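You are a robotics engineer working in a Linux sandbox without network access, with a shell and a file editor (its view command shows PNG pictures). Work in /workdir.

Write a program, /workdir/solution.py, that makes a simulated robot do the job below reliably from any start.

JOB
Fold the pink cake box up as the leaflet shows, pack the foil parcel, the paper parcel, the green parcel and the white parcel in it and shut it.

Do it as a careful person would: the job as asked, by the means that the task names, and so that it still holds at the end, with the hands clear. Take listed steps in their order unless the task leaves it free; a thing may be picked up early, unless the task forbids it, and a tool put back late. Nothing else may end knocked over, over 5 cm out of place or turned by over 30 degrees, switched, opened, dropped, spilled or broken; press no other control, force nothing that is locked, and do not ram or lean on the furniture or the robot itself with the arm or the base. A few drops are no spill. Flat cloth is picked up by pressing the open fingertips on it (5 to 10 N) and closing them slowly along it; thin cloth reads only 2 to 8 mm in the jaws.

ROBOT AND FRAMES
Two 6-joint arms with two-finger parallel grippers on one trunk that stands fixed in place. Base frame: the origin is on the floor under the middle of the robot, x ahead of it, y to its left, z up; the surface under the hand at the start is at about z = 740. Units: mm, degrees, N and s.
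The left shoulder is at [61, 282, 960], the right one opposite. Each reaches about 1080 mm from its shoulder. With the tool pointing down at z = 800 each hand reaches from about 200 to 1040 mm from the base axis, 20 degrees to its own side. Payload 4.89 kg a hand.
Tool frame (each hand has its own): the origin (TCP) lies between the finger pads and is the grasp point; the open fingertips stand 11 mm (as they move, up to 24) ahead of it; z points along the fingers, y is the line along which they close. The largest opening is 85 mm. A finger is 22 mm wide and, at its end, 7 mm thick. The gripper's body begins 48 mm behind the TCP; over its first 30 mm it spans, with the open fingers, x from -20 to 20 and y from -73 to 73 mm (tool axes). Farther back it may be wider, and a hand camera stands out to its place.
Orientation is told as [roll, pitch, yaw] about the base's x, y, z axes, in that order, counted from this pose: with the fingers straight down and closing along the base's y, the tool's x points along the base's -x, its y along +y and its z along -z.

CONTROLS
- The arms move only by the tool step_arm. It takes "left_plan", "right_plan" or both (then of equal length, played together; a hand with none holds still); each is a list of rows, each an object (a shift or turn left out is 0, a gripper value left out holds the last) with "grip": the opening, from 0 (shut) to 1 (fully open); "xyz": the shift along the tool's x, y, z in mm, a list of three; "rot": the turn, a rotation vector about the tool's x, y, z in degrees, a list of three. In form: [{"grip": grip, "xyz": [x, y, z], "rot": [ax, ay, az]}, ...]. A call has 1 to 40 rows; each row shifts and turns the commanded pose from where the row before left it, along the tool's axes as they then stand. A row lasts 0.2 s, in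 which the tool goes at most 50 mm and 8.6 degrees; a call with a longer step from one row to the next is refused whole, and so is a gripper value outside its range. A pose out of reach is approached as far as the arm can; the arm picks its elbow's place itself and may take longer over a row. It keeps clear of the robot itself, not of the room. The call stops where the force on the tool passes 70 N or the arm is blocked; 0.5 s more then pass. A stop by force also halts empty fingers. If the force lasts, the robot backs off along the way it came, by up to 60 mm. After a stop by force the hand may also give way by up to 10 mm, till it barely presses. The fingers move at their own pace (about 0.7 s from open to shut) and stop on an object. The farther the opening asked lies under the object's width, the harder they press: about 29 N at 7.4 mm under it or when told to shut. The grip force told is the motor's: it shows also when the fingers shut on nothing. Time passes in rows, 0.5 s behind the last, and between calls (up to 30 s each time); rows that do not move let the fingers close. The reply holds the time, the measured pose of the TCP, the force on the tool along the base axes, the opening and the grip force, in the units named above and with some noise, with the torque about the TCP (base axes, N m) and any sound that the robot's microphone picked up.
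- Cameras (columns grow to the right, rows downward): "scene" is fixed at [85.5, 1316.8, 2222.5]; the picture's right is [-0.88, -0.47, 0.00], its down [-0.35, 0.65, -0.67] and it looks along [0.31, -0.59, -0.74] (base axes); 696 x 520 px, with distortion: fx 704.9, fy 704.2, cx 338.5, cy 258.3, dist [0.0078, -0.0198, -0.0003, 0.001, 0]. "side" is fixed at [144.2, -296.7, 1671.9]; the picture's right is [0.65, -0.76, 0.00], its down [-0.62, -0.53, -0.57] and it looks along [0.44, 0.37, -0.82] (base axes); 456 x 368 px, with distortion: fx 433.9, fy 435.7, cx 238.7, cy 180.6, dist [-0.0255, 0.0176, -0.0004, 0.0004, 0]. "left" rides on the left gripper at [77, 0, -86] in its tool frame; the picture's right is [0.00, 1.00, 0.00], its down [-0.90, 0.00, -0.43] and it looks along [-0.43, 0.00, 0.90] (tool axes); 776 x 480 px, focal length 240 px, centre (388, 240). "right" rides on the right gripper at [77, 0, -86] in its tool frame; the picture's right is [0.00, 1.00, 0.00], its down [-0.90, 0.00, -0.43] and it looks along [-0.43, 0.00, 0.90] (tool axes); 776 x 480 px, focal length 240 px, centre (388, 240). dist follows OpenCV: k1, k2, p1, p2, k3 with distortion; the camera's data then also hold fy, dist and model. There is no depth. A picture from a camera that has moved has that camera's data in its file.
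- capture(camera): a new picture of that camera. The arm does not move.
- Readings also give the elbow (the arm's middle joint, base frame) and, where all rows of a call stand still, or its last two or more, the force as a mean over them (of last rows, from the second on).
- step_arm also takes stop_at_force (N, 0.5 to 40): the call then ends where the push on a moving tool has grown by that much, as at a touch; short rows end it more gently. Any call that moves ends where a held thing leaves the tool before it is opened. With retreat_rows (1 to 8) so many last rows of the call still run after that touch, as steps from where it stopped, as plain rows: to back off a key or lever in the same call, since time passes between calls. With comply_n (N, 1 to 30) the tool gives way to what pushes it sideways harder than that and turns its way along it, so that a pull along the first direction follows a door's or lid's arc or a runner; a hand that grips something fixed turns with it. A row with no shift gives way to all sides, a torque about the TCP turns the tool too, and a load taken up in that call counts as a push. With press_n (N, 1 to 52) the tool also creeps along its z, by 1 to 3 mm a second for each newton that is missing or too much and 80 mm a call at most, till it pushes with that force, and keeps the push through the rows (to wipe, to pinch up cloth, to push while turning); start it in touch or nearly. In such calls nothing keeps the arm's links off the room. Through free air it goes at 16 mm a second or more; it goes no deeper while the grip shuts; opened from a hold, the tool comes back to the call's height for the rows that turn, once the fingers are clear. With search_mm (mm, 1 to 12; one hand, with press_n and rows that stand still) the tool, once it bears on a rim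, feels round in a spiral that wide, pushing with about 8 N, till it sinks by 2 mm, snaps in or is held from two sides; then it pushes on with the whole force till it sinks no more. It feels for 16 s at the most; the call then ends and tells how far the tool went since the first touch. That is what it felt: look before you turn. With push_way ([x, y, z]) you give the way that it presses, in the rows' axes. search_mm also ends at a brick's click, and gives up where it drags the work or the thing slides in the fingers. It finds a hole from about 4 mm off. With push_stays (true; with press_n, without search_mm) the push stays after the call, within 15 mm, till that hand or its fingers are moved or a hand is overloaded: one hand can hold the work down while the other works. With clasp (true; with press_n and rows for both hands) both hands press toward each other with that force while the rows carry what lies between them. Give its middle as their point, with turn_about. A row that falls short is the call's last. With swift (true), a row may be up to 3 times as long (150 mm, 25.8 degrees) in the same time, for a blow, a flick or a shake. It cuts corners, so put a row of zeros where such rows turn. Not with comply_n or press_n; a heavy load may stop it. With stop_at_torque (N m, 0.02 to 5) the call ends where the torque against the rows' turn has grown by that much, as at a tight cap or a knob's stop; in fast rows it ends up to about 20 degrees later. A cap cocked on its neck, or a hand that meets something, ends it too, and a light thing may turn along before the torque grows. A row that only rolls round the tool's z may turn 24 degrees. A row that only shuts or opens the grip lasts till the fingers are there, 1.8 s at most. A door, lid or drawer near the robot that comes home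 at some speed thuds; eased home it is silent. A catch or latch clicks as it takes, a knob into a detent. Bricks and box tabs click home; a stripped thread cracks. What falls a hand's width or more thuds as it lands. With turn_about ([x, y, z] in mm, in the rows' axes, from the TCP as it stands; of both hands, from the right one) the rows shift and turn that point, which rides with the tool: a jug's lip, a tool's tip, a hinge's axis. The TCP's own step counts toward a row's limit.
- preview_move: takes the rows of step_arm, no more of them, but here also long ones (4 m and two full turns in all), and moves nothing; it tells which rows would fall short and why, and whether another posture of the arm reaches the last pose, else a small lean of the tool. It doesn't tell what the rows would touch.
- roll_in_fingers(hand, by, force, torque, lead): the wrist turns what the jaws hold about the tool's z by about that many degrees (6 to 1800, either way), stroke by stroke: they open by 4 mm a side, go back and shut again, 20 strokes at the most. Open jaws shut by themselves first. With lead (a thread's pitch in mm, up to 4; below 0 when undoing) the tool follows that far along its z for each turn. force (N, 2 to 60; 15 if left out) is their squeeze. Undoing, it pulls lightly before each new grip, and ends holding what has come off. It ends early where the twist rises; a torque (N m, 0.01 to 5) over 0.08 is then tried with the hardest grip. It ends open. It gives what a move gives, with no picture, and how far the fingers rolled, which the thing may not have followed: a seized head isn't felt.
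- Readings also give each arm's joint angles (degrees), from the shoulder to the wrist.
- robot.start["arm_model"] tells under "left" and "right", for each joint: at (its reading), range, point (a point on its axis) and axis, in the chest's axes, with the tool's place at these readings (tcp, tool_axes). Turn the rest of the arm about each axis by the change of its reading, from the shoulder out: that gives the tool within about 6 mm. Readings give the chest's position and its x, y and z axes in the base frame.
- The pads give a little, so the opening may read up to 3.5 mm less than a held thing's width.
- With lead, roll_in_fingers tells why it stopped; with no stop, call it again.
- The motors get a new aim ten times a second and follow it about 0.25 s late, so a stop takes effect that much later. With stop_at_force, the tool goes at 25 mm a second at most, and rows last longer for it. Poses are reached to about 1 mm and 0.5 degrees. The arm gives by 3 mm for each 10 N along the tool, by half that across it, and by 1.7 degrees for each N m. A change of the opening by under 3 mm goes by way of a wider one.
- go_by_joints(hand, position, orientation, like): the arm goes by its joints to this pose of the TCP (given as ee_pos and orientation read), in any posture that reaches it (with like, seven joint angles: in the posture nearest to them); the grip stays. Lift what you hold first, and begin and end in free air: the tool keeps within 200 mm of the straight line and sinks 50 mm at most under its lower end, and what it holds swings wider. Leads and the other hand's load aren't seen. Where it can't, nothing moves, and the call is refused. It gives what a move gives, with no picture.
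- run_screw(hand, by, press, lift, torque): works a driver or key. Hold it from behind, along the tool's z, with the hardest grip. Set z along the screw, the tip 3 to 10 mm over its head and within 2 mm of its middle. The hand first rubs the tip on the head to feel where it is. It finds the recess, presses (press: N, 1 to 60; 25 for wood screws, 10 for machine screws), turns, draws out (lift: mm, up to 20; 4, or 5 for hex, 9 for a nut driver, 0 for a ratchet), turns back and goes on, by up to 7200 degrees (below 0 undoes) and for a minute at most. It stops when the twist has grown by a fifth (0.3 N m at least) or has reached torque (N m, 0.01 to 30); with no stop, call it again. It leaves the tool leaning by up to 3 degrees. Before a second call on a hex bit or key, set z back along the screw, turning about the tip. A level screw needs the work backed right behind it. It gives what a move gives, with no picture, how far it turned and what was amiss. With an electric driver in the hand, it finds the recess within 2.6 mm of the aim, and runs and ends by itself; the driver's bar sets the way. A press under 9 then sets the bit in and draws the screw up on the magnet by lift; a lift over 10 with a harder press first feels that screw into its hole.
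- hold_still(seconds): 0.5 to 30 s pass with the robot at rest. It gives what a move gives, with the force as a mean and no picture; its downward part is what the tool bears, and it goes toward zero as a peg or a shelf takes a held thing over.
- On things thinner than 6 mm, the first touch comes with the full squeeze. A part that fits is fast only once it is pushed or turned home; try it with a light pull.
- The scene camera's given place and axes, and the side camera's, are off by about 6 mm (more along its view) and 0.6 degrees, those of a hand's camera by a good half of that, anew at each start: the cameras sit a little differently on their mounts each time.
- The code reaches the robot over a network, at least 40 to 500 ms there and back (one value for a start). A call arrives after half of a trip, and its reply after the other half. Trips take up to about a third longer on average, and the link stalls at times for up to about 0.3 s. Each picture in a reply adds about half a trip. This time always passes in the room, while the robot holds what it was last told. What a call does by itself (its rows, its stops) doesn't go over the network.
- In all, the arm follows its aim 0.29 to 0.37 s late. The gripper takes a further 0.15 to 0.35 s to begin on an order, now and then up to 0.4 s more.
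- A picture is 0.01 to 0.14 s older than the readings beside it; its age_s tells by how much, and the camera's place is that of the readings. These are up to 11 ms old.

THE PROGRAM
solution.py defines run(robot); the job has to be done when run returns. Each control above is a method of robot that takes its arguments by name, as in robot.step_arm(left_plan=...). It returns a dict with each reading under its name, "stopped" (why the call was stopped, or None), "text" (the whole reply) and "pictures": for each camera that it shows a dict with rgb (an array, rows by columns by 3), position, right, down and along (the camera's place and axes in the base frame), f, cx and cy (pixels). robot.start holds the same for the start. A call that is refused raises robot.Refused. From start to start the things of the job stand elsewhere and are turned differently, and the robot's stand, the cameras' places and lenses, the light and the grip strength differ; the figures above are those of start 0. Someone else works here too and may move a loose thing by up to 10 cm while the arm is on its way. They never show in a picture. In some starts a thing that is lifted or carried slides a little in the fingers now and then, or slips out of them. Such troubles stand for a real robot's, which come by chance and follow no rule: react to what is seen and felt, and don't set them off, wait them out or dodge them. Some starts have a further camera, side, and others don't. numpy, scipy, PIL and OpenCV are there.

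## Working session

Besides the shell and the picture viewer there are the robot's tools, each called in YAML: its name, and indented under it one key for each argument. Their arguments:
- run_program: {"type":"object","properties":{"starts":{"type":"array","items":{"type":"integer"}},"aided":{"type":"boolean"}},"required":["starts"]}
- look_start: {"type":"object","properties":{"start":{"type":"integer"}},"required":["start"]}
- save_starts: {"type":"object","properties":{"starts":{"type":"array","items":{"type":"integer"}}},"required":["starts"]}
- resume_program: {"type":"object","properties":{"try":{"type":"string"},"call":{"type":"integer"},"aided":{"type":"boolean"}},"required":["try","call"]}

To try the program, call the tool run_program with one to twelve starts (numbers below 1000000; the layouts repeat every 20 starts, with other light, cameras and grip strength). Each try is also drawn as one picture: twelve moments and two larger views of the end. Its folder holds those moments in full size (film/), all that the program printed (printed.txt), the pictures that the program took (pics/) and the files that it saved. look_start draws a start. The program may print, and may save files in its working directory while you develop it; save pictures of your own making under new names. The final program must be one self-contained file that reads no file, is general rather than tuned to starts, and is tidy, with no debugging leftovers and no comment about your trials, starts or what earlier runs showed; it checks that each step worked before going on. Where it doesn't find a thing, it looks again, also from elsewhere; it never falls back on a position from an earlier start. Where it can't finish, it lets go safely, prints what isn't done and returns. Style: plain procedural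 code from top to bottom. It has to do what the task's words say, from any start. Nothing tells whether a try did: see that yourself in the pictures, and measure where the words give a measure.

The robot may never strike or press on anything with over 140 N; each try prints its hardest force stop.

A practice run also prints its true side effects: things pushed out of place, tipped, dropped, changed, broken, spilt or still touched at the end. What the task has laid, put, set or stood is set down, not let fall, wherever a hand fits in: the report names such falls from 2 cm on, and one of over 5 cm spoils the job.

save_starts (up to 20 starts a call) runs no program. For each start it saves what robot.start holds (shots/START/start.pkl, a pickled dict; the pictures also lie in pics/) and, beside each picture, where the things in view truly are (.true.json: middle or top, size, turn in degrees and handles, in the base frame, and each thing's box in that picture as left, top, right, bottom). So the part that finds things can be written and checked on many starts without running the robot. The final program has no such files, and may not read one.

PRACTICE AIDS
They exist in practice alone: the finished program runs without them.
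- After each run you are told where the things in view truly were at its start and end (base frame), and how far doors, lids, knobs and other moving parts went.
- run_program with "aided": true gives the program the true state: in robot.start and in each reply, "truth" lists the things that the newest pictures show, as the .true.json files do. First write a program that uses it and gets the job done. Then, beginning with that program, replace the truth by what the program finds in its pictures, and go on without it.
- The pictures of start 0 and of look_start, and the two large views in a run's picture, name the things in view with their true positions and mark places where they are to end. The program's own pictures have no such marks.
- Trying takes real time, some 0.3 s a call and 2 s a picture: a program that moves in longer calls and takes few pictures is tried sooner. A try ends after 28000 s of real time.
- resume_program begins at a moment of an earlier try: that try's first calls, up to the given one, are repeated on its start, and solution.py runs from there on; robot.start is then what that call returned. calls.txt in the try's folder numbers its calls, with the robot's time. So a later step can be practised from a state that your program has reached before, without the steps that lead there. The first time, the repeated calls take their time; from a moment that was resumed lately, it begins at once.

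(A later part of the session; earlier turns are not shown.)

```bash
cd /workdir; cat src/f_fold.py; cat dev/hook.py
```

```text
# ---------------------------------------------------------------- leaflet step 2: front and back wall

def pry(hand, hinge, outward, length, axes, top=46):
    """Lifts a panel by the friction of a shut finger that presses on its edge."""
    def swing(first, last):
        def rim(angle):
            return length * (outward * cos(angle) + UP * sin(angle))
        start = tip_of(hand)
        press(hand, -outward, 14, [pose(start + rim(angle) - rim(first), axes) for angle in np.arange(last, first, -1.4)[::-1]])
        return tip_of(hand) - start

    outward = vec(*outward, 0)
    edge = vec(*hinge, 0) + outward * (length + 11)
    reach(hand, pose(edge + outward * 8 + UP * 35, axes, 0), 85)
    if move(hand, [pose(edge + outward * 8 + UP * 6, axes)], speed=5, stop_at_force=5):
        raise Trouble('the finger came down on something')
    if not move(hand, [pose(edge + outward * 7 - UP * 4, axes)], speed=0.7, stop_at_force=2):
        raise Trouble('the table was not felt')
    if not move(hand, [pose(edge - outward * 10 + UP * (tip_of(hand)[2] - 0.4), axes)], speed=0.6, stop_at_force=4):
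        return
    press(hand, -outward, 14)
    # The slant of the first stroke tells how far up the panel stood already.
    chord = swing(0, 22)
    angle = max(22, np.degrees(np.arctan2(-chord @ outward, chord[2])) + 7)
    if angle < top - 5:
        chord += swing(angle, top)
    if -chord @ outward > 0.75 * length:
        raise Trouble('the finger lost the edge')


def overhang(least=0):
    """How far the spot from which the front wall is pried lies beyond the table's safe part, or short of a least x."""
    x, y, _ = on_table(S.place, (-148, -55, 0))
    return max(np.polyval(S.front, y) + 12, least) - x


def pin_tray():
    """A shut finger holds the parcels' tray down, beside the parcels and away from the blank."""
    parcels = find_parcels(view_from('right', *S.cover[:2], 400, 0), S.cover, 220)
    if not parcels:
        raise Trouble('the tray was not found')
    middle = in_frame(S.place, np.mean([(*parcel.place[:2], 0) for parcel in parcels], axis=0))
    yaw = parcels[0].place[2] - S.place[2]
    spot = max((middle[:2] + way * vec(cos(yaw), sin(yaw)) for way in (-63, 63)), key=lambda spot: np.linalg.norm(spot - (150, 0)))
    hold_down('right', spot, tool(wrap(yaw + 90 - 30, 180) + 30), 9)


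def slide_blank():
    """Fingertips drag the flat blank out from under the tray, or away from the table's edge."""
    points = footprint()
    shifts = [vec(max(0, overhang(280) + 15) + dx, dy, 0) for dx in range(0, 41, 10) for dy in range(-55, 146, 10)]
    shift = min(shifts, key=lambda d: crowding(S.place + d, points) + np.linalg.norm(d))
    # The fingers slip on the card, the more so with the tray on it.
    shift = 1.35 * shift + unit(shift) * (10 if S.cover is None else 70)
    if S.cover is not None:
        pin_tray()
    hold_down('left', (110, 0), tool(90 - S.place[2], 0, 15), 20, opening=85)
    press('left', -UP, 20, [(S.aim['left'][0] + shift, S.aim['left'][1], None)])


def lift_front_wall():
    def at_edge(angle):
        return pose((-77 - 57 * cos(angle), -55, 1 + 57 * sin(angle)), tool())

    # The right hand comes and goes low, under the left arm.
    position, axes, _ = pose((-140, -55, 70), tool())
    aside = position + vec(30, -240, 0), axes, 0
    hold_down('left', (45, -55), tool(90, 28, 22) if S.place[2] < 40 else tool(-90, 32, 0), 30)
    move('right', [aside])
    try:
        pry('right', (-66, -55), (-1, 0), 63, tool())
        move('right', [at_edge(angle) for angle in range(55, 111, 5)], speed=5, stop_at_force=40)
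        wait(5)
        move('right', [at_edge(angle) for angle in range(100, 69, -10)] + [pose((-110, -55, 75), tool())], speed=5, stop_at_force=40)
    finally:
        move('right', [lifted(S.aim['right'], 90), pose((-130, -55, 78), tool()), aside])
    S.folds['front wall'] = 65


def carry_by_front_wall(goal, crease):
    """Pinches the raised front wall and slides the box to a place; there it may bend the wall over to set its crease."""
    def bent(angle):
        return pose(vec(-66, -40, 1) + 29 * vec(-cos(angle), 0, sin(angle)), turn((0, 1, 0), angle - 90) @ axes)

    axes = tool(90 if S.place[2] < 40 else -90)
    lean = 45 * cos(S.folds['front wall'])
    reach('right', pose((-66 - lean, -40, 30), axes, 85), 110)
    grip('right', 0)
    if not 1 < opening_of('right') < 4:
        raise Trouble('the front wall is not between the fingers')
    S.place[:2] = on_table(S.place, (-lean, 0, 0))[:2]
    S.folds['front wall'] = 88
    move('right', [pose((-66, -40, 30), axes, place=place) for place in free_route(S.place, goal)], speed=20, spin=6)
    S.place = goal.copy()
    if crease:
        move('right', [bent(angle) for angle in (100, 110, 120, 130, 140, 149)], spin=5)
        wait(20)
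        move('right', [bent(angle) for angle in (135, 120, 105, 90)], spin=5)
        S.folds.update({'left front ear': -8, 'right front ear': -8})
    else:
        move('right', [bent(85)])
    grip('right', 42)


def lift_wing():
    """Opens a gap under the right wing, by which the jaws can take it."""
    hold_down('left', (212, -15), tool(0, -10, 15), 30)
    pry('right', (212, -97.5), (0, -1), 57.5, tool(-90))
    move('right', [pose((212, -195, 40), tool(-90))], speed=10)
    S.folds['right wing'] = 25


def lift_lid():
    """Pinches the raised wing, and by it lifts the lid far enough for a finger to get under."""
    def by_wing(angle, opening=None):
        swing = turn((0, -1, 0), angle)
        return pose(vec(66, 0, 1) + swing @ (vec(146, -97.5, 0) + 26 * wing), swing @ axes, opening)

    wing = vec(0, -cos(60), sin(60))
    axes = pointing(-wing - vec(0.18, 0, 0), vec(-1, 0, 0))
    astride = shifted(by_wing(0), (0, -8, 2), 85)
    reach('right', backed(astride, 45, 85), 150)
    if move('right', [astride], speed=5, stop_at_force=5):
        raise Trouble('the fingers came down on something')
    move('right', [shifted(astride, opening=60)] + [by_wing(0, opening) for opening in (40, 20, 0, 0, 0)])
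    if not 1 < opening_of('right') < 4:
        raise Trouble('the wing is not between the fingers')
    move('right', [by_wing(angle) for angle in range(5, 51, 5)], speed=8)
    wait(5)
    move('right', [by_wing(angle) for angle in range(45, 24, -5)] + [by_wing(25, 45)] * 4, speed=8)
    move('right', [backed(S.aim['right'], 60)])
    S.folds.update({'back wall': 20, 'lid': 0, 'right wing': 30})


def fold_back_wall():
    """A finger under the lid swings it up, and then bends the back wall over to set its crease."""
    def behind(angle, radius=52, v=-50, to_u=25, to_v=-15):
        clear = 10 * min(1, angle / 20) * vec(sin(angle), 0, -cos(angle)) + UP * max(0, 9.5 - angle)
        return pose(vec(66 + radius * cos(angle), v, radius * sin(angle)) + clear, tool(-90, to_u, to_v), 0)

    hold_down('left', (-35, 0), tool(0, -15, 20), 25, slide=22)
    if lid_slope() < 12:
        lift_lid()
    if S.folds['back wall'] < 45:
        move('right', [lifted(S.aim['right'], 200), pose((212, -205, 150), tool(-90, 0, -38), 0), behind(10, 146, -190, 0, -38)])
        if move('right', [behind(5, 146, -140, 0, -45), behind(5, 146, -84, 0, -52)], speed=5, stop_at_force=8):
            raise Trouble('the finger did not get under the lid')
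        move('right', [behind(*step) for step in (
            (18, 148, -84, 3, -53), (30, 150, -84, 10, -53), (45, 150, -84, 20, -52), (60, 150, -84, 30, -48),
            (75, 150, -84, 35, -45), (90, 145, -84, 35, -42), (92, 60, -60, 30, -20), (100,))], speed=8)
    else:
        reach('right', pose((135, -215, 60), tool(-90, 25, -40), 0), 150)
        move('right', [pose((125, -60, 30), tool(-90, 35, -20)), behind(80), behind(100)], speed=8)
    move('right', [behind(angle) for angle in (109, 118, 127, 136, 145, 152, 160, 166)], speed=8)
    wait(20)
    move('right', [behind(angle) for angle in range(153, 80, -9)] + [pose((125, -60, 40), tool(-90, 35, -20))], speed=12)
    move('right', [pose((135, -215, 60), tool(-90, 25, -40))])
    S.folds.update({'back wall': 85, 'lid': -31, 'left back ear': -32, 'right back ear': -32})


# ---------------------------------------------------------------- leaflet step 3: ears

def fold_ear(s, end):
    """A shut finger sweeps the ear of the back (end 1) or front wall (end -1) inward."""
    hand = HAND[s]
    rising, inward, outward = vec(end * cos(82), 0, sin(82)), vec(-end * sin(82), 0, cos(82)), vec(0, s, 0)

    def against(angle, rise=0):
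        face = outward * sin(angle) - inward * cos(angle)
        tip = vec(end * 66, s * 103.5, 1 + rise) + rising * 18 + (outward * cos(angle) + inward * sin(angle)) * 46
        axes = tool(-90 * s, end * np.interp(angle, [-40, 0, 40, 90, 150], [12, 8, 0, -18, -28]),
                    s * np.interp(angle, [0, 60, 120, 170], [38, 33, 15, 5]))
        return pose(tip + face * (1 + np.hypot(7 * face[0], 11 * face[1])), axes, 0)

    first = -40 if end > 0 else -20
    beside = shifted(against(first), (end * 18, s * 4, 2), 0)
    reach(hand, shifted(beside, (0, s * 80, 30), 0), 110)
    move(hand, [beside])
    move(hand, [against(angle) for angle in range(first, 71, 10)], speed=12)
    for rise in (0, 4, 8):
        if not move(hand, [against(angle, rise) for angle in range(80, 141, 10)], speed=5, stop_at_force=5):
            break
        move(hand, [against(55)])
    else:
        raise Trouble('the ear is caught')
    wait(15)
    move(hand, [against(angle) for angle in range(130, 39, -10)], speed=12)
    move(hand, [shifted(S.aim[hand], (0, s * 50, 70))])


def fold_ears(s):
    hold_down(HAND[-s], (0, -s * 205), tool(90 * s, 0, -s * 20), 35, opening=85)
    for end, name in ((-1, f'{HAND[s]} front ear'), (1, f'{HAND[s]} back ear')):
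        if S.folds[name] < EAR_IN:
            fold_ear(s, end)
            S.folds[name] = 84


# ---------------------------------------------------------------- leaflet steps 4 and 5: side walls

def hold_floor(s):
    """The far hand pins the floor for work on this side."""
    hold_down(HAND[-s], (-4, -s * (15 if -s in S.locked else 24)), tool(0, 0, -s * 18), 28)


def raise_outer_wall(s):
    """Pries up the side's far end; a leaning finger then runs in under it like a ramp."""
    def under(v, z, lean):
        return pose((-8, s * v, z), tool(-90 * s, 0, s * lean))

    hand = HAND[s]
    hold_floor(s)
    if S.folds[f'{hand} outer wall'] < 15:
        pry(hand, (-8, s * 172), (0, s), 65.5, tool(-90 * s), top=53)
        wait(2)
        move(hand, [under(270, 45, 0)], speed=10)
    else:
        reach(hand, pose((-8, s * 270, 45), tool(-90 * s), 0), 150)
    move(hand, [under(262, 40, 38), under(255, 9.5, 38)], speed=10)
    if move(hand, [under(215, 10, 38)], speed=5, stop_at_force=8):
        raise Trouble('the finger did not get under the side wall')
    move(hand, [under(*step) for step in (
        (200, 11, 47), (185, 12, 47), (170, 15, 47), (152, 25, 47), (135, 40, 40), (122, 48, 30), (117, 50, 25))], speed=6)
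    wait(10)
    move(hand, [under(150, 35, 35), under(215, 40, 40), under(260, 90, 40)], speed=15)
    S.folds.update({f'{hand} outer wall': 55, f'{hand} inner wall': 22})


def roll_inner_wall(s):
    """Open jaws straddle the wall's ridge and close as they turn upright; the other hand presses the tabs home."""
    def astride(angle, out=0, up=0, slack=0):
        lean = (180 - angle) / 2
        opening = 100 * sin(lean) + 7 * cos(lean) - slack
        ridge = vec(0, s * (103.3 + out + slack / 2 * cos(lean)), 64 + up)
        tip = ridge + (50 * cos(lean) - 3.5 * sin(lean)) * vec(0, -s * sin(lean), -cos(lean))
        return pose(tip, tool(0, 0, s * lean), opening, tips(opening))

    def rolled(angle):
        out, slack = np.interp(angle, [100, 130, 170], [6, 4, 0]), np.interp(angle, [100, 160], [5, 0])
        return astride(angle, play * out, np.interp(angle, [90, 140, 180], [12 * (1 - play), 0, 6]), play * slack)

    hand, other, clicks = HAND[s], HAND[-s], S.clicks
    # An inner wall that has been rolled before no longer draws the outer one upright; the outer finger then has to.
    play = 0.2 if S.folds[f'{hand} wall top'] > 20 else 1
    hold_floor(s)
    reach(hand, astride(90, 160, 50), 160)
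    move(hand, [astride(90, 150, 25)])
    move(hand, [astride(90, *step) for step in ((95, 28), (55, 42), (28, 38), (10, 24), (3, 12), (7 * play, 14 - 10 * play, 3 * play))], speed=8)
    move(hand, [rolled(angle) for angle in (100, 110, 120, 130)], speed=3, spin=2.5)
    move(other, [backed(S.aim[other], 130)], speed=25)
    move(hand, [rolled(angle) for angle in (140, 150, 160, 170)], speed=3, spin=2.5)
    move(hand, [pose((0, s * 103.3, 26), tool(0, -38, 0), 12)], speed=5, spin=4)
    grip(hand, 8.5)
    if opening_of(hand) > 16:
        S.folds.update({f'{hand} wall top': 32, f'{hand} inner wall': 75})
        raise Trouble('the inner wall did not come down')
    axes = tool(45 * s, 8, -s * 25)
    move(other, [pose((36, s * 70, 125), axes, 0), pose((36, s * 101, 80), axes)], speed=20)
    move(other, [pose((36, s * 101, 55), axes)], speed=1, stop_at_force=3)
    # The tabs drop into their slots somewhere between a loose and a firm hold on the wall.
    for force, openings in ((20, (4, 9)), (32, (4, 9, 0, 7.5)), (12, (4,)), (45, (7.5, 0, 9)), (12, (0,)), (52, (8, 0, 7))):
        if S.clicks < clicks + 2:
            press(other, -UP, force, [S.aim[other]] * 6, push_stays=True)
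        for opening in openings:
            if S.clicks < clicks + 2:
                grip(hand, opening)
    if S.clicks > clicks or S.folds[f'{hand} outer wall'] > 80:
        S.locked.add(s)
        S.folds.update({f'{hand} {name}': 90 for name in ('outer wall', 'wall top', 'inner wall', 'front ear', 'back ear')})
    else:
        S.folds.update({f'{hand} wall top': 32, f'{hand} inner wall': 75})
    move(other, [pose((36, s * 70, 125), axes), pose((0, -s * 150, 200), axes)])
    grip(hand, 70)
    move(hand, [pose((0, s * 110, 125), tool(0, -20, 0))], speed=15)


def pinch_side_wall(s, lean=-20, spot=(-15, 42)):
    reach(HAND[s], pose((spot[0], s * 103.3, spot[1]), tool(0, lean, 0), 42), 130)
    grip(HAND[s], 0)
    if not 4 < opening_of(HAND[s]) < 10:
        raise Trouble('the side wall is not between the fingers')


def carry_by_side_wall(s, goal):
    pinch_side_wall(s)
    move(HAND[s], [pose((-15, s * 103.3, 42), tool(0, -20, 0), place=place) for place in free_route(S.place, goal)], speed=15, spin=4)
    S.place = goal.copy()


# ---------------------------------------------------------------- leaflet step 6: wings and tuck flap

def slope(angle):
    """The direction in the u-z plane that rises at this angle from +u."""
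    return vec(cos(angle), 0, sin(angle))


def lid_slope():
    return S.folds['back wall'] + S.folds['lid']


def on_lid(angle, distance):
    """A point on the middle line of the lid, when that stands at this slope."""
    return vec(69.5, 0, 65) + slope(angle) * distance


def bend_by_fork(hand, forked, first, top):
    """Nearly shut jaws take a panel and turn it about its crease, far enough for it to stay folded."""
    reach(hand, backed(forked(first), 70, 68), 290)
    move(hand, [shifted(forked(first), opening=68)])
    grip(hand, 4)
    move(hand, [forked(angle) for angle in np.linspace(first, top, 20)], speed=10, spin=4)
    wait(15)
    move(hand, [forked(angle) for angle in np.linspace(top, 0.59 * top, 10)], speed=10, spin=5)
    grip(hand, 26)
    move(hand, [backed(S.aim[hand], 70)])


def fold_wing(s):
    def forked(angle):
        wing = vec(0, s * cos(angle), 0) + slope(lid + 90) * sin(angle)
        return pose(on_lid(lid, 88) + vec(0, s * 97.5, 0) + wing * 32, pointing(-slope(lid) - wing, wing - slope(lid)))

    lid = max(58, lid_slope())
    pinch_side_wall(-s, -20 if s < 0 else -35)
    bend_by_fork(HAND[s], forked, S.folds[f'{HAND[s]} wing'], 154)
    S.folds[f'{HAND[s]} wing'] = 88


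def fold_flap():
    def forked(angle):
        lid = np.interp(angle, [0, 115], [58, 30])
        return pose(on_lid(lid, 129.6) + slope(lid + angle) * 32, pointing(-slope(lid + angle), vec(0, 1, 0)))

    pinch_side_wall(-1, -35)
    bend_by_fork('left', forked, S.folds['flap'], 115)
    S.folds.update({'flap': 64, 'lid': -35})


# ---------------------------------------------------------------- leaflet step 7: the lid

def jaws_at(rear_tip, back, opening):
    """Jaws that open along u: the rear finger's inner edge at a point, the hand's back at a slope."""
    return pose(rear_tip + slope(back + 90) * opening / 2, pointing(-slope(back), vec(0, 1, 0)), opening, tips(opening))


def behind_lid(angle, distance):
    return on_lid(angle, distance) + slope(angle - 90) * 0.8 + vec(1, 0, 0)


def over_crease(lid, flap, down_flap=38):
    """Jaws astride the flap's crease, the rear finger on the lid and the front one on the flap."""
    rear = behind_lid(lid, 85)
    span = behind_lid(lid, 129.6) + slope(lid + flap) * down_flap + slope(lid + flap - 90) * 0.8 - rear
    return jaws_at(rear, np.degrees(np.arctan2(span[2], span[0])) % 360 - 90, np.linalg.norm(span))


def swing_lid_over():
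    """While one hand holds the box, a finger pushes the lid over till the wings have gone in."""
    def pushing(lid):
        back = np.interp(lid, [50, 90, 125, 148], [78, 70, 58, 60])
        rear = behind_lid(lid, np.interp(lid, [70, 125], [112, 85])) if lid > back else behind_lid(lid, 131) - slope(back) * 18
        return jaws_at(rear + slope(back - 90) * 8, back, 0)

    pinch_side_wall(-1, -50, (-28, 52))
    first = min(lid_slope(), 110)
    reach('left', shifted(pushing(first), (25, 0, 0), 0), 290)
    if move('left', [pushing(lid) for lid in (*np.linspace(first, 120, 14), 124, 128, 132)], speed=5, stop_at_force=15):
        raise Trouble('the lid is blocked')
    move('left', [jaws_at(behind_lid(132, 85), 41, opening) for opening in range(5, 81, 5)], speed=8, spin=4)
    move('left', [over_crease(132, 62), over_crease(134, 72)], speed=4, spin=3)
    back_off('right', 45)
    move('right', [pose((-60, -230, 110), tool(0, -20, -20))])


def shut_lid():
    """Jaws astride the crease curl the flap in behind the front wall; the rear finger then presses the lid down."""
    if lid_slope() < 125:
        swing_lid_over()
    elif lid_slope() < 160:
        reach('left', backed(over_crease(lid_slope(), 55), 30, 80), 250)
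    else:
        reach('left', jaws_at(vec(-2, 0, 110), 85, 78), 250)
    # A shut finger behind the back wall keeps the box from sliding away.
    aside, near = pose((110, -170, 70), tool(-90, 15, -35), 0), pose((100, -20, 45), tool(-90, 33, -38))
    reach('right', aside, 150)
    move('right', [near], speed=20)
    move('right', [shifted(near, (-24, 20, -7))], speed=4)
    if lid_slope() < 160:
        for lid, flap, down_flap in ((142, 80, 38), (148, 90, 38), (152, 104, 34), (158, 108, 30), (164, 102, 30)):
            move('left', [over_crease(lid, flap, down_flap)] * 3, speed=3, spin=2)
        for height, back, opening in ((84, 108, 54), (78, 98, 60), (73, 90, 68), (70, 85, 78)):
            move('left', [jaws_at(vec(-11, 0, height), back, opening)] * 3, speed=2, spin=2)
    move('left', [shifted(S.aim['left'], (0, 0, 55 - tip_of('left')[2]))], speed=1, stop_at_force=15)
    wait(20)
    move('left', [shifted(S.aim['left'], (0, 0, 25))], speed=3)
    move('right', [near, aside], speed=20)
    S.folds.update({'back wall': 90, 'lid': 90, 'flap': 90})


# ======================= development hooks (not part of the final program)
import json, pickle, base64, zlib, time, traceback
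np.set_printoptions(precision=1, suppress=True, linewidth=200)
LOG = open('log.txt', 'w')
def log(*a): print(*a, file=LOG, flush=True)
D = SimpleNamespace(n=FROM, T={}, shown={}, k=0, pics=[], t0=time.time(), skipping=RESUME is not None, tag='')
NAMES = {'tuck flap': 'flap', 'left lid wing': 'left wing', 'right lid wing': 'right wing'}
def short(n): return ''.join(w[0] for w in n.split()).upper() if n not in ('lid', 'flap') else n.upper()
def jot(r):
    if 'truth' in r:
        D.now = {NAMES.get(n, n): t for t in r['truth'] for n in [t['name'].replace('pink cake box ', '')]}
        D.T.update(D.now)
PIV = {'front wall': (-66, 0), 'back wall': (66, 0), 'left outer wall': (0, 105.8), 'right outer wall': (0, -105.8)}
def true_place(T):
    P = [(PIV[n], T[n]['pivot'][:2]) for n in PIV if n in T and 'pivot' in T[n]]
    if len(P) < 2:
        b = T.get('pink cake box'); return b and vec(*b['centre'][:2], wrap(b['yaw'] + 90))
    A, B = (np.array([complex(*p[i]) for p in P]) for i in (0, 1))
    z = np.sum((B - B.mean()) * np.conj(A - A.mean())); z /= abs(z); c = B.mean() - z * A.mean()
    return vec(c.real, c.imag, np.degrees(np.angle(z)))
def changes():
    out = []
    for n, t in sorted(D.T.items()):
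        if 'now' in t and abs(t['now'] - D.shown.get(n, 0)) >= (1.5 if 'top' in n else 3): D.shown[n] = t['now']; out.append(f"{short(n)}={t['now']:.0f}")
        if 'parcel' in n and np.linalg.norm(vec(*t['centre']) - D.shown.get(n, vec(*t['centre']))) > 4 or 'parcel' in n and n not in D.shown:
            D.shown[n] = vec(*t['centre']); out.append(f"{n[0]}{in_frame(S.place, t['centre']).round().astype(int)}{wrap(t['yaw'] - S.place[2], 180):.0f}")
    b = D.T.get('pink cake box')
    if b:
        p = vec(*b['centre'], wrap(b['yaw'] + 90))
        if np.abs(p - D.shown.get('box', 0)).max() >= 2: D.shown['box'] = p; out.append(f"box{p.round().astype(int)}")
    return ' '.join(out)
class Spy:
    def __init__(s, robot): s.r = robot; s.Refused = robot.Refused; s.start = robot.start
    def step_arm(s, **kw):
        r = s.r.step_arm(**kw); D.n += 1; jot(r); S.reply = r; h = 'left' if 'left_plan' in kw else 'right'; both = 'left_plan' in kw and 'right_plan' in kw
        extra = [l for l in r["text"].split("\n") if not l.startswith(("time", "left_", "right_", "chest", "stops so far")) and "joints allow" not in l]
        extra = ['TOUCH' if 'as much as was asked' in e else 'SLIP' if 'held thing left' in e else e[:170] for e in extra]
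        c = changes(); tip = tip_of(h); w = opening_of(h)
        if c or extra or tip[2] < 200 and not both:
            log(D.n, f"{h[0]}{tip.round().astype(int)} F{(vec(*r[h + '_wrist_force']) @ turn(UP, S.place[2])).round().astype(int)}" + (f" w{w}" if 1 < w < 84 else '') + (f" g{r[h + '_grasp_force']:.0f}" if 1 < w < 13 else ''), *extra, c)
        return r
    def hold_still(s, **kw):
        r = s.r.hold_still(**kw); D.n += 1; jot(r); return r
    def capture(s, **kw):
        r = s.r.capture(**kw); D.n += 1; jot(r); D.pics.append((D.n, kw['camera'], getattr(D, 'now', {}))); return r
def watched(name):
    inner = globals()[name]
    def outer(*a):
        if D.skipping: return
        first = len(D.pics); before = (S.place.copy(), dict(S.folds)); t = time.process_time()
        try:
            return inner(*a)
        finally:
            T = {k: v for _, _, now in D.pics[first:] for k, v in now.items()}; tp = true_place(T)
            txt = ''
            if tp is not None:
                txt = f"err{S.place - tp} " + ' '.join(f"{short(n)}={S.folds[n]:.0f}/{T[n]['now']:.0f}" for n in S.folds if n in T and 'now' in T[n] and (abs(S.folds[n] - T[n]['now']) > 4 or (a and n in a[0])))
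            log(D.n, f"== {name} {S.place} {txt} share{getattr(D, 'share', 0):.2f} cpu{time.process_time() - t:.1f}", changes())
            with open('looks.pkl', 'ab') as f: pickle.dump(dict(name=name, args=a, pics=[p[:2] for p in D.pics[first:]], T=T, place=tp, before=before, mount=S.mount, after=(S.place.copy(), dict(S.folds))), f)
            if USE_TRUTH and tp is not None and name == 'look':
                S.place = tp; S.folds.update({n: D.T[n]['now'] for n in S.folds if n in D.T and 'now' in D.T[n] and (n in T or a and n in a[0])})
    globals()[name] = outer
watched('survey'); watched('look')
_fit = fit_outline
def fit_outline(*a, **k):
    r = _fit(*a, **k); D.share = r[3]; return r
_find = find_parcels
def find_parcels(view, middle, span, close=False):
    P = _find(view, middle, span, close); T = D.pics[-1][2]
    log(D.n, '   parcels', *[f"{k}:" + (f"{p.place[:2] - T[k + ' parcel']['centre'][:2]}{wrap(p.place[2] - T[k + ' parcel']['yaw'], 180):.0f}" if k + ' parcel' in T else f"at{p.place}") + f" c{p.merit:.2f}" + ' EDGE' * int(p.size[1] < 30) + ' TOP' * int(p.size[2] > 10) for p in P for k in [p.name]])
    with open('looks.pkl', 'ab') as f: pickle.dump(dict(name='parcels', args=(middle, span), pics=[D.pics[-1][:2]], T=T, mount=S.mount), f)
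    return P
_insist = insist
def insist(what, is_done, act, check):
    D.k += 1
    if D.skipping and D.k < RESUME[0]: return
    D.skipping = False
    if STOP is not None and D.k >= STOP: raise SystemExit
    state = {k: v for k, v in vars(S).items() if k not in ('robot', 'views')}; state['reply'] = {k: v for k, v in S.reply.items() if k not in ('pictures', 'truth', 'arm_model')}
    with open('states.pkl', 'ab') as f: pickle.dump((D.k, D.n, what, state, D.T), f)
    off = [f"{np.linalg.norm(measured(h)[0] - S.aim[h][0]):.0f}mm{np.degrees(Rotation.from_matrix(measured(h)[1].T @ S.aim[h][1]).magnitude()):.1f}" for h in ('left', 'right')]
    log(f"#{D.k} call {D.n} t{time.time() - D.t0:.0f} s{S.reply['time']:.0f} {what}", *off)
    def acting(): log('  act'); act()
    _insist(what, is_done, acting, check)
_print = print
def print(*a, **k):
    _print(*a, **k)
    if 'file' not in k: _print('PRINT', *a, file=LOG, flush=True)
_run = run
def run(robot):
    global measured, survey
    spy = Spy(robot); jot(robot.start); log('BEGIN', time.strftime('%H:%M:%S'))
    if RESUME:
        state, D.T = pickle.loads(zlib.decompress(base64.b64decode(RESUME[1]))); spy.start = state['reply']
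        def survey(): vars(S).update(state)
    try: _run(spy)
    except SystemExit: log('STOPPED')
    except Exception: log(traceback.format_exc()); raise
    log(f"end t{time.time() - D.t0:.0f}", ' '.join(f"{short(n)}={t['now']:.0f}" for n, t in sorted(D.T.items()) if 'now' in t))
```

```bash
cd /workdir; ls runs | tail -50; grep -n -A60 "^34[0-9] " runs/062_start107/log.txt | head -90
```

```text
056_start134
056_start135
056_start136
056_start137
056_start138
056_start139
057_start134
058_start134
059_start25
059_start61
059_start66
059_start67
059_start70
059_start71
060_start140
060_start141
060_start142
060_start143
060_start144
060_start145
060_start146
060_start147
060_start149
060_start153
060_start154
060_start155
061_start160
061_start162
061_start168
061_start170
061_start171
061_start172
061_start174
061_start175
061_start176
061_start177
061_start178
061_start179
062_start100
062_start101
062_start102
062_start103
062_start104
062_start105
062_start106
062_start107
062_start110
062_start112
062_start174
062_start178
280:340 r[  18 -382  121] F[-1  0  1] 
281:341    parcels paper:[-0.3  0.1]0 c0.99 white:[-2.  0.]1 c0.89 green:[-0.1 -0.1]1 c0.82 unknown:at[ 580.9 -348.5   75.1] c0.51 EDGE
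282:342 r[ -11 -194  121] F[0 0 0] 
283:343    parcels foil:[2.7 0.6]-2 c0.87 paper:[-0.2 -0.5]0 c0.80 green:[-14.1   5.1]1 c0.55 EDGE
284:344 r[  -8 -196   48] F[-1  0  0] w51.2 
285:345 r[  -8 -196   11] F[0 0 0] w51.2 
286:346 r[  -8 -196    9] F[0 0 0] w36.0 
287:348 r[  -8 -196   11] F[0 1 0] w51.3 
288:349 r[  -8 -196  121] F[0 0 1] w51.3 
289-351    parcels green:[ 0.2 -0.4]1 c1.00 paper:[-0.5 -0. ]-0 c1.00 white:[-0.4 -1.3]1 c0.99 foil:[-0.2  3.5]-1 c0.88 unknown:at[ 619.  -397.    62.1] c0.68 unknown:at[ 589.2 -356.7   65.5] c0.62
290-352 r[  16 -383  121] F[ 0  2 -1] 
291-353    parcels paper:[-0.1 -0. ]1 c0.99 white:[-3.7  0.1]0 c0.88 green:[ 1.  -2.2]1 c0.80
292-354 r[ -10 -194  121] F[0 0 0] 
293-355    parcels foil:[2.6 0.7]-1 c0.91
294-356    parcels foil:[2.6 0.7]-1 c0.90 paper:[-12.8   5.9]3 c0.75 EDGE
295-358    parcels white:[-0.6 -0.7]1 c1.00 paper:[-0.6 -0. ]0 c1.00 green:[-0.  -0.4]0 c1.00 foil:[-0.2  3.1]-1 c0.90 unknown:at[ 618.3 -398.6   60.4] c0.65
296-359 r[ -10 -194  121] F[0 0 0] 
297-360    parcels foil:[2.1 0.7]-1 c0.87 paper:[-0.8  8.9]1 c0.50
298-361 r[  -8 -197   47] F[0 0 0] w51.3 
299-362 r[  -8 -196   12] F[0 0 0] w51.3 
300-363 r[  -8 -196    9] F[ 0  1 -1] w36.0 
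301-365 r[  -8 -196   12] F[ 0  0 -1] w51.2 
302-366 r[  -8 -196  121] F[1 0 0] w51.2 
303-368    parcels white:[-0.7 -1.3]1 c1.00 green:[-0.1 -0.9]0 c1.00 paper:[-0.8 -0.2]1 c1.00 foil:[0.5 3.1]-2 c0.89 unknown:at[ 619.9 -398.2   64. ] c0.69
304-369 r[  16 -383  121] F[0 0 0] 
305-370    parcels paper:[-0.2  0.1]1 c0.99 white:[-3.9  0.1]0 c0.88 green:[ 0.1 -0.3]1 c0.82
306-371 r[ -10 -193  121] F[-1  0  0] 
307-372    parcels foil:[3.3 0.5]-2 c0.88 paper:[-1.  9.]3 c0.51
308-373    parcels foil:[3.3 0.7]-2 c0.88 paper:[-12.9   6. ]3 c0.74 EDGE
309-375    parcels white:[-0.7 -0.9]1 c1.00 green:[-0.  -0.3]0 c1.00 paper:[-0.7  0. ]0 c1.00 foil:[0.7 3.6]-2 c0.88 unknown:at[ 593.5 -410.1   69.7] c0.68
310-376 r[  17 -383  121] F[0 1 0] 
311-377    parcels paper:[-0.2  0.1]0 c0.99 white:[-3.1  0.2]1 c0.88 green:[ 1.1 -0.9]3 c0.78
312-378 r[ -10 -193  121] F[1 0 0] 
313-379    parcels foil:[2.8 0.8]-1 c0.88 paper:[-1.1  8.9]1 c0.51
314-380 r[  -8 -195   47] F[0 0 0] w51.0 
315-381 r[  -9 -196   11] F[0 0 0] w51.0 
316-382 r[  -9 -196    9] F[0 0 0] w35.9 
317-384 r[  -9 -196   11] F[0 1 0] w51.3 
318-385 r[  -9 -196  122] F[-1  0  1] w51.3 
319-387    parcels green:[-0.2 -0.4]1 c1.00 white:[-0.5 -0.9]1 c1.00 paper:[-0.8 -0.2]1 c1.00 foil:[0.4 2.7]-2 c0.89 unknown:at[ 625.6 -401.2   52. ] c0.65 unknown:at[ 596.3 -362.1   54.8] c0.62
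320-388 r[  17 -383  123] F[1 1 0] 
321-389    parcels paper:[-0.   0.2]1 c0.99 white:[0.6 0.1]0 c0.91 green:[ 0.  -0.8]3 c0.80
322-390 r[ -11 -192  121] F[1 1 1] 
323-391    parcels foil:[3.2 0.4]-1 c0.88 paper:[-0.9  8.8]1 c0.52
324-392    parcels foil:[2.9 0.5]-0 c0.87 paper:[-0.8  8.7]1 c0.52
325-393 r[  56 -203   55] F[0 0 0] 
326-394 r[  56 -203   14] F[0 0 0] 
327-395 r[  13 -198   14] F[-1  0  0] f[ -45 -192   19]-6
328-396 r[  13 -197  116] F[-1  0  0] 
329-397 r[ -24 -237   55] F[ 0 -1  1] 
330-398 r[ -23 -237   13] F[0 0 0] 
331-399 r[  19 -246   14] F[ 0 -1  1] p[  72 -268   14]-14
332-400 r[  20 -246  116] F[ 0 -1 -1] 
333-402    parcels white:[-0.6 -0.9]1 c1.00 green:[ 0.  -0.5]0 c1.00 paper:[-0.3 -0.2]-0 c0.99 foil:[-0.7  1.6]6 c0.74
334-403 r[  16 -383  120] F[0 1 0] 
335-404    parcels white:[-0.4  0.2]1 c0.92 green:[ 1.3 -1.9]0 c0.79 unknown:at[ 581.1 -348.3   75.1] c0.51 EDGE
336-405 r[ -45 -190  121] F[0 0 0] 
337-406    parcels foil:[2.7 0.4]1 c0.91
338-407 r[ -41 -193   47] F[-1  1  0] w50.6 
339-408 r[ -42 -192   12] F[0 0 2] w50.6 TOUCH 
340-409 r[ -42 -193   12] F[-1 -1  5] w36.1 
341-411 r[ -42 -193   15] F[ 1  0 -1] w51.5 
342-412 r[ -42 -192  119] F[-1  0  1] w51.5 
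343-PRINT While trying to drop the foil parcel: the fingers did not get round the parcel
344-413 r[ -42 -192  199] F[0 1 0] w51.5 
345-418 == look [465.1 154.7  11.4] err[-0.1 -2.2  0.1] LID=-32/-31 share0.96 cpu0.9 
346-420    parcels
347-CASE foil open-131 doneFalse at [ -46. -192.   19.] yaw-5 tilt11
348-  act
```

```bash
cd /workdir; for r in runs/062_*; do echo "== $r"; grep -E "CASE|PRINT|STOWED|TAKEN" $r/log.txt | cut -c1-170; done
```

```text
== runs/062_start100
TAKEN foil
CASE foil open-197 doneTrue at [ -20. -208.   20.] yaw2 tilt12
TAKEN foil
CASE foil open-126 doneTrue at [ -14. -127.   10.] yaw-0 tilt0
STOWED foil
CASE paper open-147 doneFalse at [  27. -319.   14.] yaw-29 tilt0
TAKEN paper
CASE paper open-147 doneTrue at [ -11. -133.   10.] yaw-1 tilt0
TAKEN paper
CASE paper open-128 doneTrue at [ -13. -143.   10.] yaw-0 tilt0
STOWED paper
TAKEN green
CASE green open-157 doneTrue at [ -14. -158.   10.] yaw4 tilt0
PRINT While trying to drop the green parcel: the green parcel was not found
CASE green open-86 doneFalse at [ -14. -158.   10.] yaw4 tilt0
PRINT While trying to drop the green parcel: the green parcel was not found
CASE green open-86 doneFalse at [ -15. -159.   10.] yaw4 tilt0
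PRINT While trying to drop the green parcel: the green parcel was not found
CASE green open-86 doneFalse at [ -14. -159.   10.] yaw4 tilt0
PRINT While trying to drop the green parcel: the green parcel was not found
CASE green open-86 doneFalse at [ -14. -159.   10.] yaw4 tilt0
PRINT While trying to drop the green parcel: the green parcel was not found
CASE green open-86 doneFalse at [ -14. -159.   10.] yaw4 tilt0
PRINT While trying to drop the green parcel: the green parcel was not found
CASE green open-86 doneFalse at [ -14. -159.   10.] yaw4 tilt0
PRINT Not done, nor what follows it: drop the green parcel
== runs/062_start101
TAKEN foil
CASE foil open-190 doneTrue at [ -13. -175.   10.] yaw2 tilt0
TAKEN foil
CASE foil open-96 doneTrue at [-14. -77.  20.] yaw1 tilt90
STOWED foil
TAKEN paper
CASE paper open-152 doneTrue at [ -11. -155.   10.] yaw0 tilt0
TAKEN paper
CASE paper open-73 doneTrue at [-12. -28.  12.] yaw1 tilt180
PRINT While trying to pack the paper parcel: the paper parcel was not found
PRINT While trying to pack the paper parcel: the paper parcel was not found
PRINT While trying to pack the paper parcel: the paper parcel was not found
PRINT While trying to pack the paper parcel: the paper parcel was not found
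PRINT While trying to pack the paper parcel: the paper parcel was not found
PRINT Not done, nor what follows it: pack the paper parcel
== runs/062_start102
TAKEN foil
CASE foil open-190 doneTrue at [ -11. -184.   10.] yaw21 tilt0
TAKEN foil
CASE foil open-114 doneTrue at [ -13. -123.   10.] yaw-0 tilt0
STOWED foil
CASE paper open-158 doneFalse at [ -57. -331.   14.] yaw-66 tilt0
TAKEN paper
CASE paper open-158 doneTrue at [ -12. -156.   10.] yaw-1 tilt0
TAKEN paper
CASE paper open-105 doneTrue at [-12. -63.  12.] yaw-2 tilt180
PRINT While trying to pack the paper parcel: the paper parcel was not found
PRINT While trying to pack the paper parcel: the paper parcel was not found
PRINT While trying to pack the paper parcel: the paper parcel was not found
PRINT While trying to pack the paper parcel: the paper parcel was not found
PRINT While trying to pack the paper parcel: the paper parcel was not found
PRINT Not done, nor what follows it: pack the paper parcel
== runs/062_start103
TAKEN foil
CASE foil open-189 doneTrue at [ -13. -184.   10.] yaw-0 tilt0
TAKEN foil
CASE foil open-137 doneTrue at [ -13. -151.   10.] yaw0 tilt0
STOWED foil
TAKEN paper
CASE paper open-166 doneTrue at [ -13. -161.   10.] yaw1 tilt0
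TAKEN paper
CASE paper open-70 doneTrue at [-10. -51.  12.] yaw-0 tilt180
PRINT While trying to pack the paper parcel: the paper parcel was not found
PRINT While trying to pack the paper parcel: the paper parcel was not found
PRINT While trying to pack the paper parcel: the paper parcel was not found
PRINT While trying to pack the paper parcel: the paper parcel was not found
PRINT While trying to pack the paper parcel: the paper parcel was not found
PRINT Not done, nor what follows it: pack the paper parcel
== runs/062_start104
TAKEN foil
CASE foil open-157 doneTrue at [ -10. -135.   10.] yaw-2 tilt0
TAKEN foil
PRINT While trying to drop the foil parcel: the right hand was stopped: stopped in row 4 (right hand): the held thing left the tool; the commanded pose is now the measure
CASE foil open-134 doneFalse at [ -10. -195.   10.] yaw-6 tilt0
CASE foil open-134 doneFalse at [  -8. -139.   10.] yaw-5 tilt0
TAKEN foil
PRINT While trying to drop the foil parcel: the right hand was stopped: stopped in row 4 (right hand): the held thing left the tool; the commanded pose is now the measure
CASE foil open-134 doneFalse at [ -10. -194.   10.] yaw-4 tilt0
CASE foil open-134 doneFalse at [  -4. -136.   10.] yaw-4 tilt0
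TAKEN foil
CASE foil open-134 doneTrue at [ -77. -188.   10.] yaw-4 tilt0
STOWED foil
CASE paper open-143 doneFalse at [  57. -337.   14.] yaw26 tilt0
TAKEN paper
CASE paper open-143 doneTrue at [  -9. -126.   10.] yaw-6 tilt0
TAKEN paper
CASE paper open-127 doneTrue at [ -13. -133.   10.] yaw-0 tilt180
STOWED paper
TAKEN green
CASE green open-183 doneTrue at [ -11. -186.   10.] yaw11 tilt0
PRINT While trying to drop the green parcel: the green parcel was not found
CASE green open-71 doneFalse at [ -11. -186.   10.] yaw12 tilt0
PRINT While trying to drop the green parcel: the green parcel was not found
CASE green open-71 doneFalse at [ -11. -186.   10.] yaw12 tilt0
PRINT While trying to drop the green parcel: the green parcel was not found
CASE green open-71 doneFalse at [ -11. -186.   10.] yaw12 tilt0
PRINT While trying to drop the green parcel: the green parcel was not found
CASE green open-71 doneFalse at [ -11. -186.   10.] yaw12 tilt0
PRINT While trying to drop the green parcel: the green parcel was not found
CASE green open-71 doneFalse at [ -11. -186.   10.] yaw12 tilt0
PRINT While trying to drop the green parcel: the green parcel was not found
CASE green open-71 doneFalse at [ -11. -186.   10.] yaw12 tilt0
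PRINT Not done, nor what follows it: drop the green parcel
== runs/062_start105
TAKEN foil
PRINT While trying to drop the foil parcel: the right hand was stopped: stopped in row 8 (right hand): the held thing left the tool; the commanded pose is now the measure
CASE foil open-150 doneFalse at [ 203. -430.   14.] yaw56 tilt0
TAKEN foil
CASE foil open-150 doneTrue at [  -9. -162.   10.] yaw-2 tilt0
TAKEN foil
CASE foil open-73 doneTrue at [-11. -50.  12.] yaw-0 tilt180
STOWED foil
TAKEN paper
CASE paper open-191 doneTrue at [ -12. -210.   10.] yaw1 tilt0
TAKEN paper
CASE paper open-91 doneTrue at [ -9. -85.  20.] yaw2 tilt90
PRINT While trying to pack the paper parcel: the paper parcel was not found
PRINT While trying to pack the paper parcel: the paper parcel was not found
PRINT While trying to pack the paper parcel: the paper parcel was not found
PRINT While trying to pack the paper parcel: the paper parcel was not found
PRINT While trying to pack the paper parcel: the paper parcel was not found
PRINT Not done, nor what follows it: pack the paper parcel
== runs/062_start106
TAKEN foil
CASE foil open-203 doneTrue at [ -15. -191.   10.] yaw0 tilt0
TAKEN foil
CASE foil open-104 doneTrue at [ -10. -145.   10.] yaw-4 tilt180
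STOWED foil
TAKEN paper
CASE paper open-196 doneTrue at [ -13. -192.   10.] yaw0 tilt0
TAKEN paper
CASE paper open-74 doneTrue at [-13. -49.  12.] yaw2 tilt0
STOWED paper
TAKEN green
CASE green open-194 doneTrue at [ -11. -195.   10.] yaw2 tilt0
PRINT While trying to drop the green parcel: the green parcel was not found
CASE green open-140 doneFalse at [ -11. -195.   10.] yaw2 tilt0
CASE green open-140 doneFalse at [ -14. -154.   10.] yaw2 tilt0
PRINT While trying to drop the green parcel: the green parcel was not found
CASE green open-140 doneFalse at [ -14. -154.   10.] yaw2 tilt0
PRINT While trying to drop the green parcel: the green parcel was not found
CASE green open-140 doneFalse at [ -14. -154.   10.] yaw2 tilt0
PRINT While trying to drop the green parcel: the green parcel was not found
CASE green open-140 doneFalse at [ -14. -154.   10.] yaw2 tilt0
PRINT While trying to drop the green parcel: the green parcel was not found
CASE green open-140 doneFalse at [ -14. -154.   10.] yaw2 tilt0
PRINT Not done, nor what follows it: drop the green parcel
== runs/062_start107
TAKEN foil
CASE foil open-196 doneTrue at [ -11. -197.   20.] yaw-1 tilt6
PRINT While trying to drop the foil parcel: the fingers did not get round the parcel
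CASE foil open-131 doneFalse at [ -46. -192.   19.] yaw-5 tilt11
TAKEN foil
CASE foil open-131 doneTrue at [ -11. -127.   10.] yaw-0 tilt0
STOWED foil
CASE paper open-193 doneFalse at [  74. -272.   14.] yaw-15 tilt0
TAKEN paper
CASE paper open-193 doneTrue at [ -10. -201.   20.] yaw-2 tilt6
TAKEN paper
CASE paper open-111 doneTrue at [ -12. -129.   10.] yaw4 tilt0
STOWED paper
TAKEN green
CASE green open-140 doneTrue at [  -9. -127.   10.] yaw-0 tilt0
PRINT While trying to drop the green parcel: the green parcel was not found
CASE green open-113 doneFalse at [ -10. -199.   10.] yaw-1 tilt0
CASE green open-113 doneFalse at [  -9. -128.   10.] yaw-0 tilt0
PRINT While trying to drop the green parcel: the green parcel was not found
CASE green open-113 doneFalse at [ -10. -199.   10.] yaw-0 tilt0
CASE green open-113 doneFalse at [ -10. -128.   10.] yaw-0 tilt0
PRINT While trying to drop the green parcel: the green parcel was not found
CASE green open-113 doneFalse at [ -11. -200.   10.] yaw-1 tilt0
CASE green open-113 doneFalse at [  -9. -127.   10.] yaw-0 tilt0
PRINT Not done, nor what follows it: drop the green parcel
== runs/062_start110
TAKEN foil
CASE foil open-182 doneTrue at [ -20. -178.   17.] yaw2 tilt8
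TAKEN foil
CASE foil open-99 doneTrue at [  -9. -130.   10.] yaw-2 tilt180
PRINT While trying to pack the foil parcel: the fingers did not get round the parcel
STOWED foil
CASE paper open-202 doneFalse at [  68. -319.   14.] yaw-18 tilt0
TAKEN paper
CASE paper open-202 doneTrue at [ -17. -192.   17.] yaw4 tilt8
PRINT While trying to drop the paper parcel: the paper parcel was not found
CASE paper open-127 doneFalse at [ -16. -189.   17.] yaw5 tilt8
PRINT While trying to drop the paper parcel: the paper parcel was not found
CASE paper open-127 doneFalse at [ -19. -184.   17.] yaw7 tilt7
PRINT While trying to drop the paper parcel: the paper parcel was not found
CASE paper open-127 doneFalse at [ -19. -184.   17.] yaw7 tilt7
PRINT While trying to drop the paper parcel: the fingers did not get round the parcel
CASE paper open-127 doneFalse at [ -22. -198.   17.] yaw10 tilt7
PRINT While trying to drop the paper parcel: the paper parcel was not found
CASE paper open-127 doneFalse at [ -22. -197.   17.] yaw10 tilt7
PRINT While trying to drop the paper parcel: the paper parcel was not found
CASE paper open-127 doneFalse at [ -23. -197.   17.] yaw10 tilt7
PRINT Not done, nor what follows it: drop the paper parcel
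== runs/062_start112
TAKEN foil
CASE foil open-165 doneTrue at [ -12. -154.   10.] yaw-2 tilt0
TAKEN foil
CASE foil open-75 doneTrue at [-12. -44.  12.] yaw-0 tilt180
STOWED foil
TAKEN paper
CASE paper open-192 doneTrue at [ -13. -208.   10.] yaw-0 tilt0
TAKEN paper
CASE paper open-113 doneTrue at [ -13. -134.   10.] yaw-1 tilt180
PRINT While letting go: the left hand was stopped: out of reach
PRINT While trying to pack the paper parcel: the paper parcel was not found
PRINT While trying to pack the paper parcel: the paper parcel was not found
PRINT While trying to pack the paper parcel: the paper parcel was not found
PRINT While trying to pack the paper parcel: the paper parcel was not found
PRINT Not done, nor what follows it: pack the paper parcel
== runs/062_start174
TAKEN foil
CASE foil open-158 doneTrue at [ -16. -148.   10.] yaw1 tilt0
PRINT While trying to drop the foil parcel: the fingers did not get round the parcel
CASE foil open-97 doneFalse at [  36. -200.   10.] yaw0 tilt0
CASE foil open-97 doneFalse at [  42. -124.   10.] yaw-1 tilt0
TAKEN foil
CASE foil open-97 doneTrue at [ -15. -121.   18.] yaw-1 tilt90
STOWED foil
TAKEN paper
CASE paper open-183 doneTrue at [ -13. -196.   10.] yaw0 tilt0
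TAKEN paper
CASE paper open-91 doneTrue at [-13. -46.  12.] yaw0 tilt180
PRINT While trying to pack the paper parcel: the paper parcel was not found
PRINT While trying to pack the paper parcel: the paper parcel was not found
PRINT While trying to pack the paper parcel: the paper parcel was not found
PRINT While trying to pack the paper parcel: the paper parcel was not found
PRINT While trying to pack the paper parcel: the paper parcel was not found
PRINT While trying to pack the paper parcel: the paper parcel was not found
PRINT Not done, nor what follows it: pack the paper parcel
== runs/062_start178
TAKEN foil
CASE foil open-204 doneTrue at [ -13. -207.   10.] yaw-0 tilt0
TAKEN foil
CASE foil open-86 doneTrue at [-10. -46.  12.] yaw-1 tilt180
STOWED foil
TAKEN paper
CASE paper open-188 doneTrue at [ -11. -174.   10.] yaw-0 tilt0
TAKEN paper
CASE paper open-127 doneTrue at [ -11. -130.   10.] yaw0 tilt0
PRINT While trying to pack the paper parcel: the parcel came down on something
PRINT While trying to pack the paper parcel: the parcel came down on something
PRINT While trying to pack the paper parcel: the parcel came down on something
PRINT Not done, nor what follows it: pack the paper parcel
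```

```bash
cd /workdir; cat dev/evalp.py dev/evals.py; grep -n -A25 "CASE green open-157" runs/062_start100/log.txt | cut -c1-220; nproc
```

```text
"""evalp.py TAG [part] : parcel finder over logged looks -> /tmp/ev_TAG_part.pkl"""
exec(open('/workdir/dev/off.py').read())
import os,inspect
tag,part=sys.argv[1],int(sys.argv[2])
if not os.path.exists('/tmp/evalset.pkl'):
    E=[]
    for run in sorted(glob.glob('/workdir/runs/062_*')+glob.glob('/workdir/runs/059_*')+glob.glob('/workdir/runs/050_*')):
        run=os.path.basename(run); seen=[]
        if not os.path.exists(f'/workdir/runs/{run}/looks.pkl'): continue
        for l in looks(run):
            if l['name']!='parcels': continue
            d=json.load(open(l['files'][0][:-4]+'.json')); P={n[:-7]:t for n,t in l['T'].items() if 'parcel' in n}
            key=np.r_[d['position'],np.array(d['right'])*100,sum((np.array(t['centre']) for t in P.values()),np.zeros(3))]
            odd=any(t.get('tilt',0)>4 or t['centre'][2]<751.5 or t['centre'][2]>756 for t in P.values())
            if any(np.abs(key-k).max()<10 for k in seen): continue
            seen.append(key); E.append(dict(run=run,call=l['call'],file=l['files'][0],args=l['args'],P=P,mount=l['mount'],odd=odd))
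    rs=np.random.RandomState(0); E=[e for e in E if rs.rand()<(0.75 if e['odd'] else 0.3)]
    pickle.dump(E,open('/tmp/evalset.pkl','wb')); print(len(E),sum(e['odd'] for e in E))
    sys.exit()
E=pickle.load(open('/tmp/evalset.pkl','rb')); out={}; t=time.time()
for i in range(part,len(E),2):
    e=E[i]; S.mount=e['mount']
    F=find_parcels(load(e['file']),*e['args'],e['args'][1]==120)
    out[i]=[(p.name,p.place,'E' if p.size[1]<30 else 'T' if p.size[2]>10 else 'L',p.merit) for p in F]
pickle.dump(out,open(f'/tmp/ev_{tag}_{part}.pkl','wb')); print(time.time()-t)
import sys,pickle,numpy as np,collections
E=pickle.load(open('/tmp/evalset.pkl','rb'))
for tag in sys.argv[1].split(','):
    out={**pickle.load(open(f'/tmp/ev_{tag}_0.pkl','rb')),**pickle.load(open(f'/tmp/ev_{tag}_1.pkl','rb'))}
    C=collections.defaultdict(list); fp=[]; bad=[]
    for i,F in out.items():
        e=E[i]; mid,span=e['args']; kind={120:'close',110:'box'}.get(span,'far')
        for n,t in e['P'].items():
            c=np.array(t['centre']); d=np.linalg.norm(c[:2]-np.array(mid[:2]))
            if d>{'close':18,'box':90,'far':230}[kind]: continue
            tl=t.get('tilt',0); st='flip' if tl>150 else 'edge' if tl>60 else 'lean' if tl>4 else 'top' if c[2]>765 else 'table' if c[2]<751.5 else 'up'
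            m=[f for f in F if np.linalg.norm(f[1][:2]-c[:2])<12]
            want={'edge':'E','top':'T'}.get(st,'L')
            ok=bool(m) and m[0][0] in (n,{'foil':'white','white':'foil'}.get(n)) and (kind!='close' or m[0][3]>0.65 and (m[0][2]==want or st=='lean'))
            C[kind,st].append((ok,ok and m[0][0]==n,np.linalg.norm(m[0][1][:2]-c[:2]) if m else np.nan,m[0][3] if m else np.nan))
            if not ok or m[0][0]!=n: bad.append((kind,st,n,e['run'][:3]+'/'+e['run'][9:],e['call'],m and (m[0][0],m[0][2],round(m[0][3],2))))
        for f in F:
            if f[0]!='unknown' and all(np.linalg.norm(f[1][:2]-t['centre'][:2])>12 for t in e['P'].values()): fp.append((kind,e['run'][:3]+'/'+e['run'][9:],e['call'],f[0],f[1].round(),f[2],round(f[3],2)))
    print('==',tag)
    for k in sorted(C): a=np.array(C[k],float); print(k,len(a),'ok',int(a[:,0].sum()),'exact',int(a[:,1].sum()),'err %.1f %.1f'%(np.nanmean(a[:,2]),np.nanpercentile(a[:,2],95)),'merit %.2f'%np.nanmedian(a[:,3]))
    print('fp',collections.Counter(f[0] for f in fp),'>0.65',collections.Counter(f[0] for f in fp if f[-1]>0.65))
if len(sys.argv)>2:
    for b in sorted(bad,key=str):
        if b[0] in sys.argv[2]: print(b)
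    for f in fp:
        if f[0] in sys.argv[2] and f[-1]>0.6: print('FP',f)
457:CASE green open-157 doneTrue at [ -14. -158.   10.] yaw4 tilt0
458-#27 call 582 t2376 s1785 drop the green parcel 1mm0.3 2mm0.2
459-  act
460-584    parcels white:[ 1.  -0.3]-1 c1.00 green:[ 3.9 -3.7]1 c0.67
461-585 r[ -10 -164  123] F[ 0 -1 -1] 
462-586    parcels green:[ 4.  -0.5]3 c0.59
463-587 r[ -10 -160  121] F[-1 -1  0] 
464-588    parcels green:[-1. -2.]2 c0.54
465-589 r[ -16 -161  123] F[ 1  0 -1] 
466-590    parcels
467-592    parcels white:[0.1 0.1]-0 c1.00 green:[ 3.2 -3.8]2 c0.71
468-593 r[ -10 -163  123] F[0 0 0] 
469-594    parcels green:[ 4.2 -0.9]1 c0.59
470-595 r[ -13 -159  123] F[0 0 0] 
471-596    parcels green:[ 2.5 -0.4]3 c0.60
472-597 r[ -11 -161  124] F[ 0  0 -1] 
473-598    parcels green:[ 4. -0.]3 c0.61
474-600    parcels foil:[-0.2  2.3]-1 c0.96 paper:[-0.3  1.3]-1 c0.76 green:[2.5 3.3]1 c0.68
475-601 r[ -11 -155  122] F[0 0 0] 
476-602    parcels green:[-3.6 -1.1]3 c0.55
477-603 r[ -17 -157  122] F[ 0 -1  0] 
478-604    parcels unknown:at[493.8   3.1  15.6] c0.51
479-606    parcels white:[ 1.1 -0.1]-0 c1.00 green:[ 3.7 -4.4]-1 c0.64 unknown:at[ 501.7 -434.4   90.8] c0.62
480-607 r[ -12 -163  123] F[ 0  0 -1] 
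481-608    parcels green:[ 3.4 -0.6]3 c0.59
482-609 r[ -12 -159  123] F[1 0 0] 
2
```

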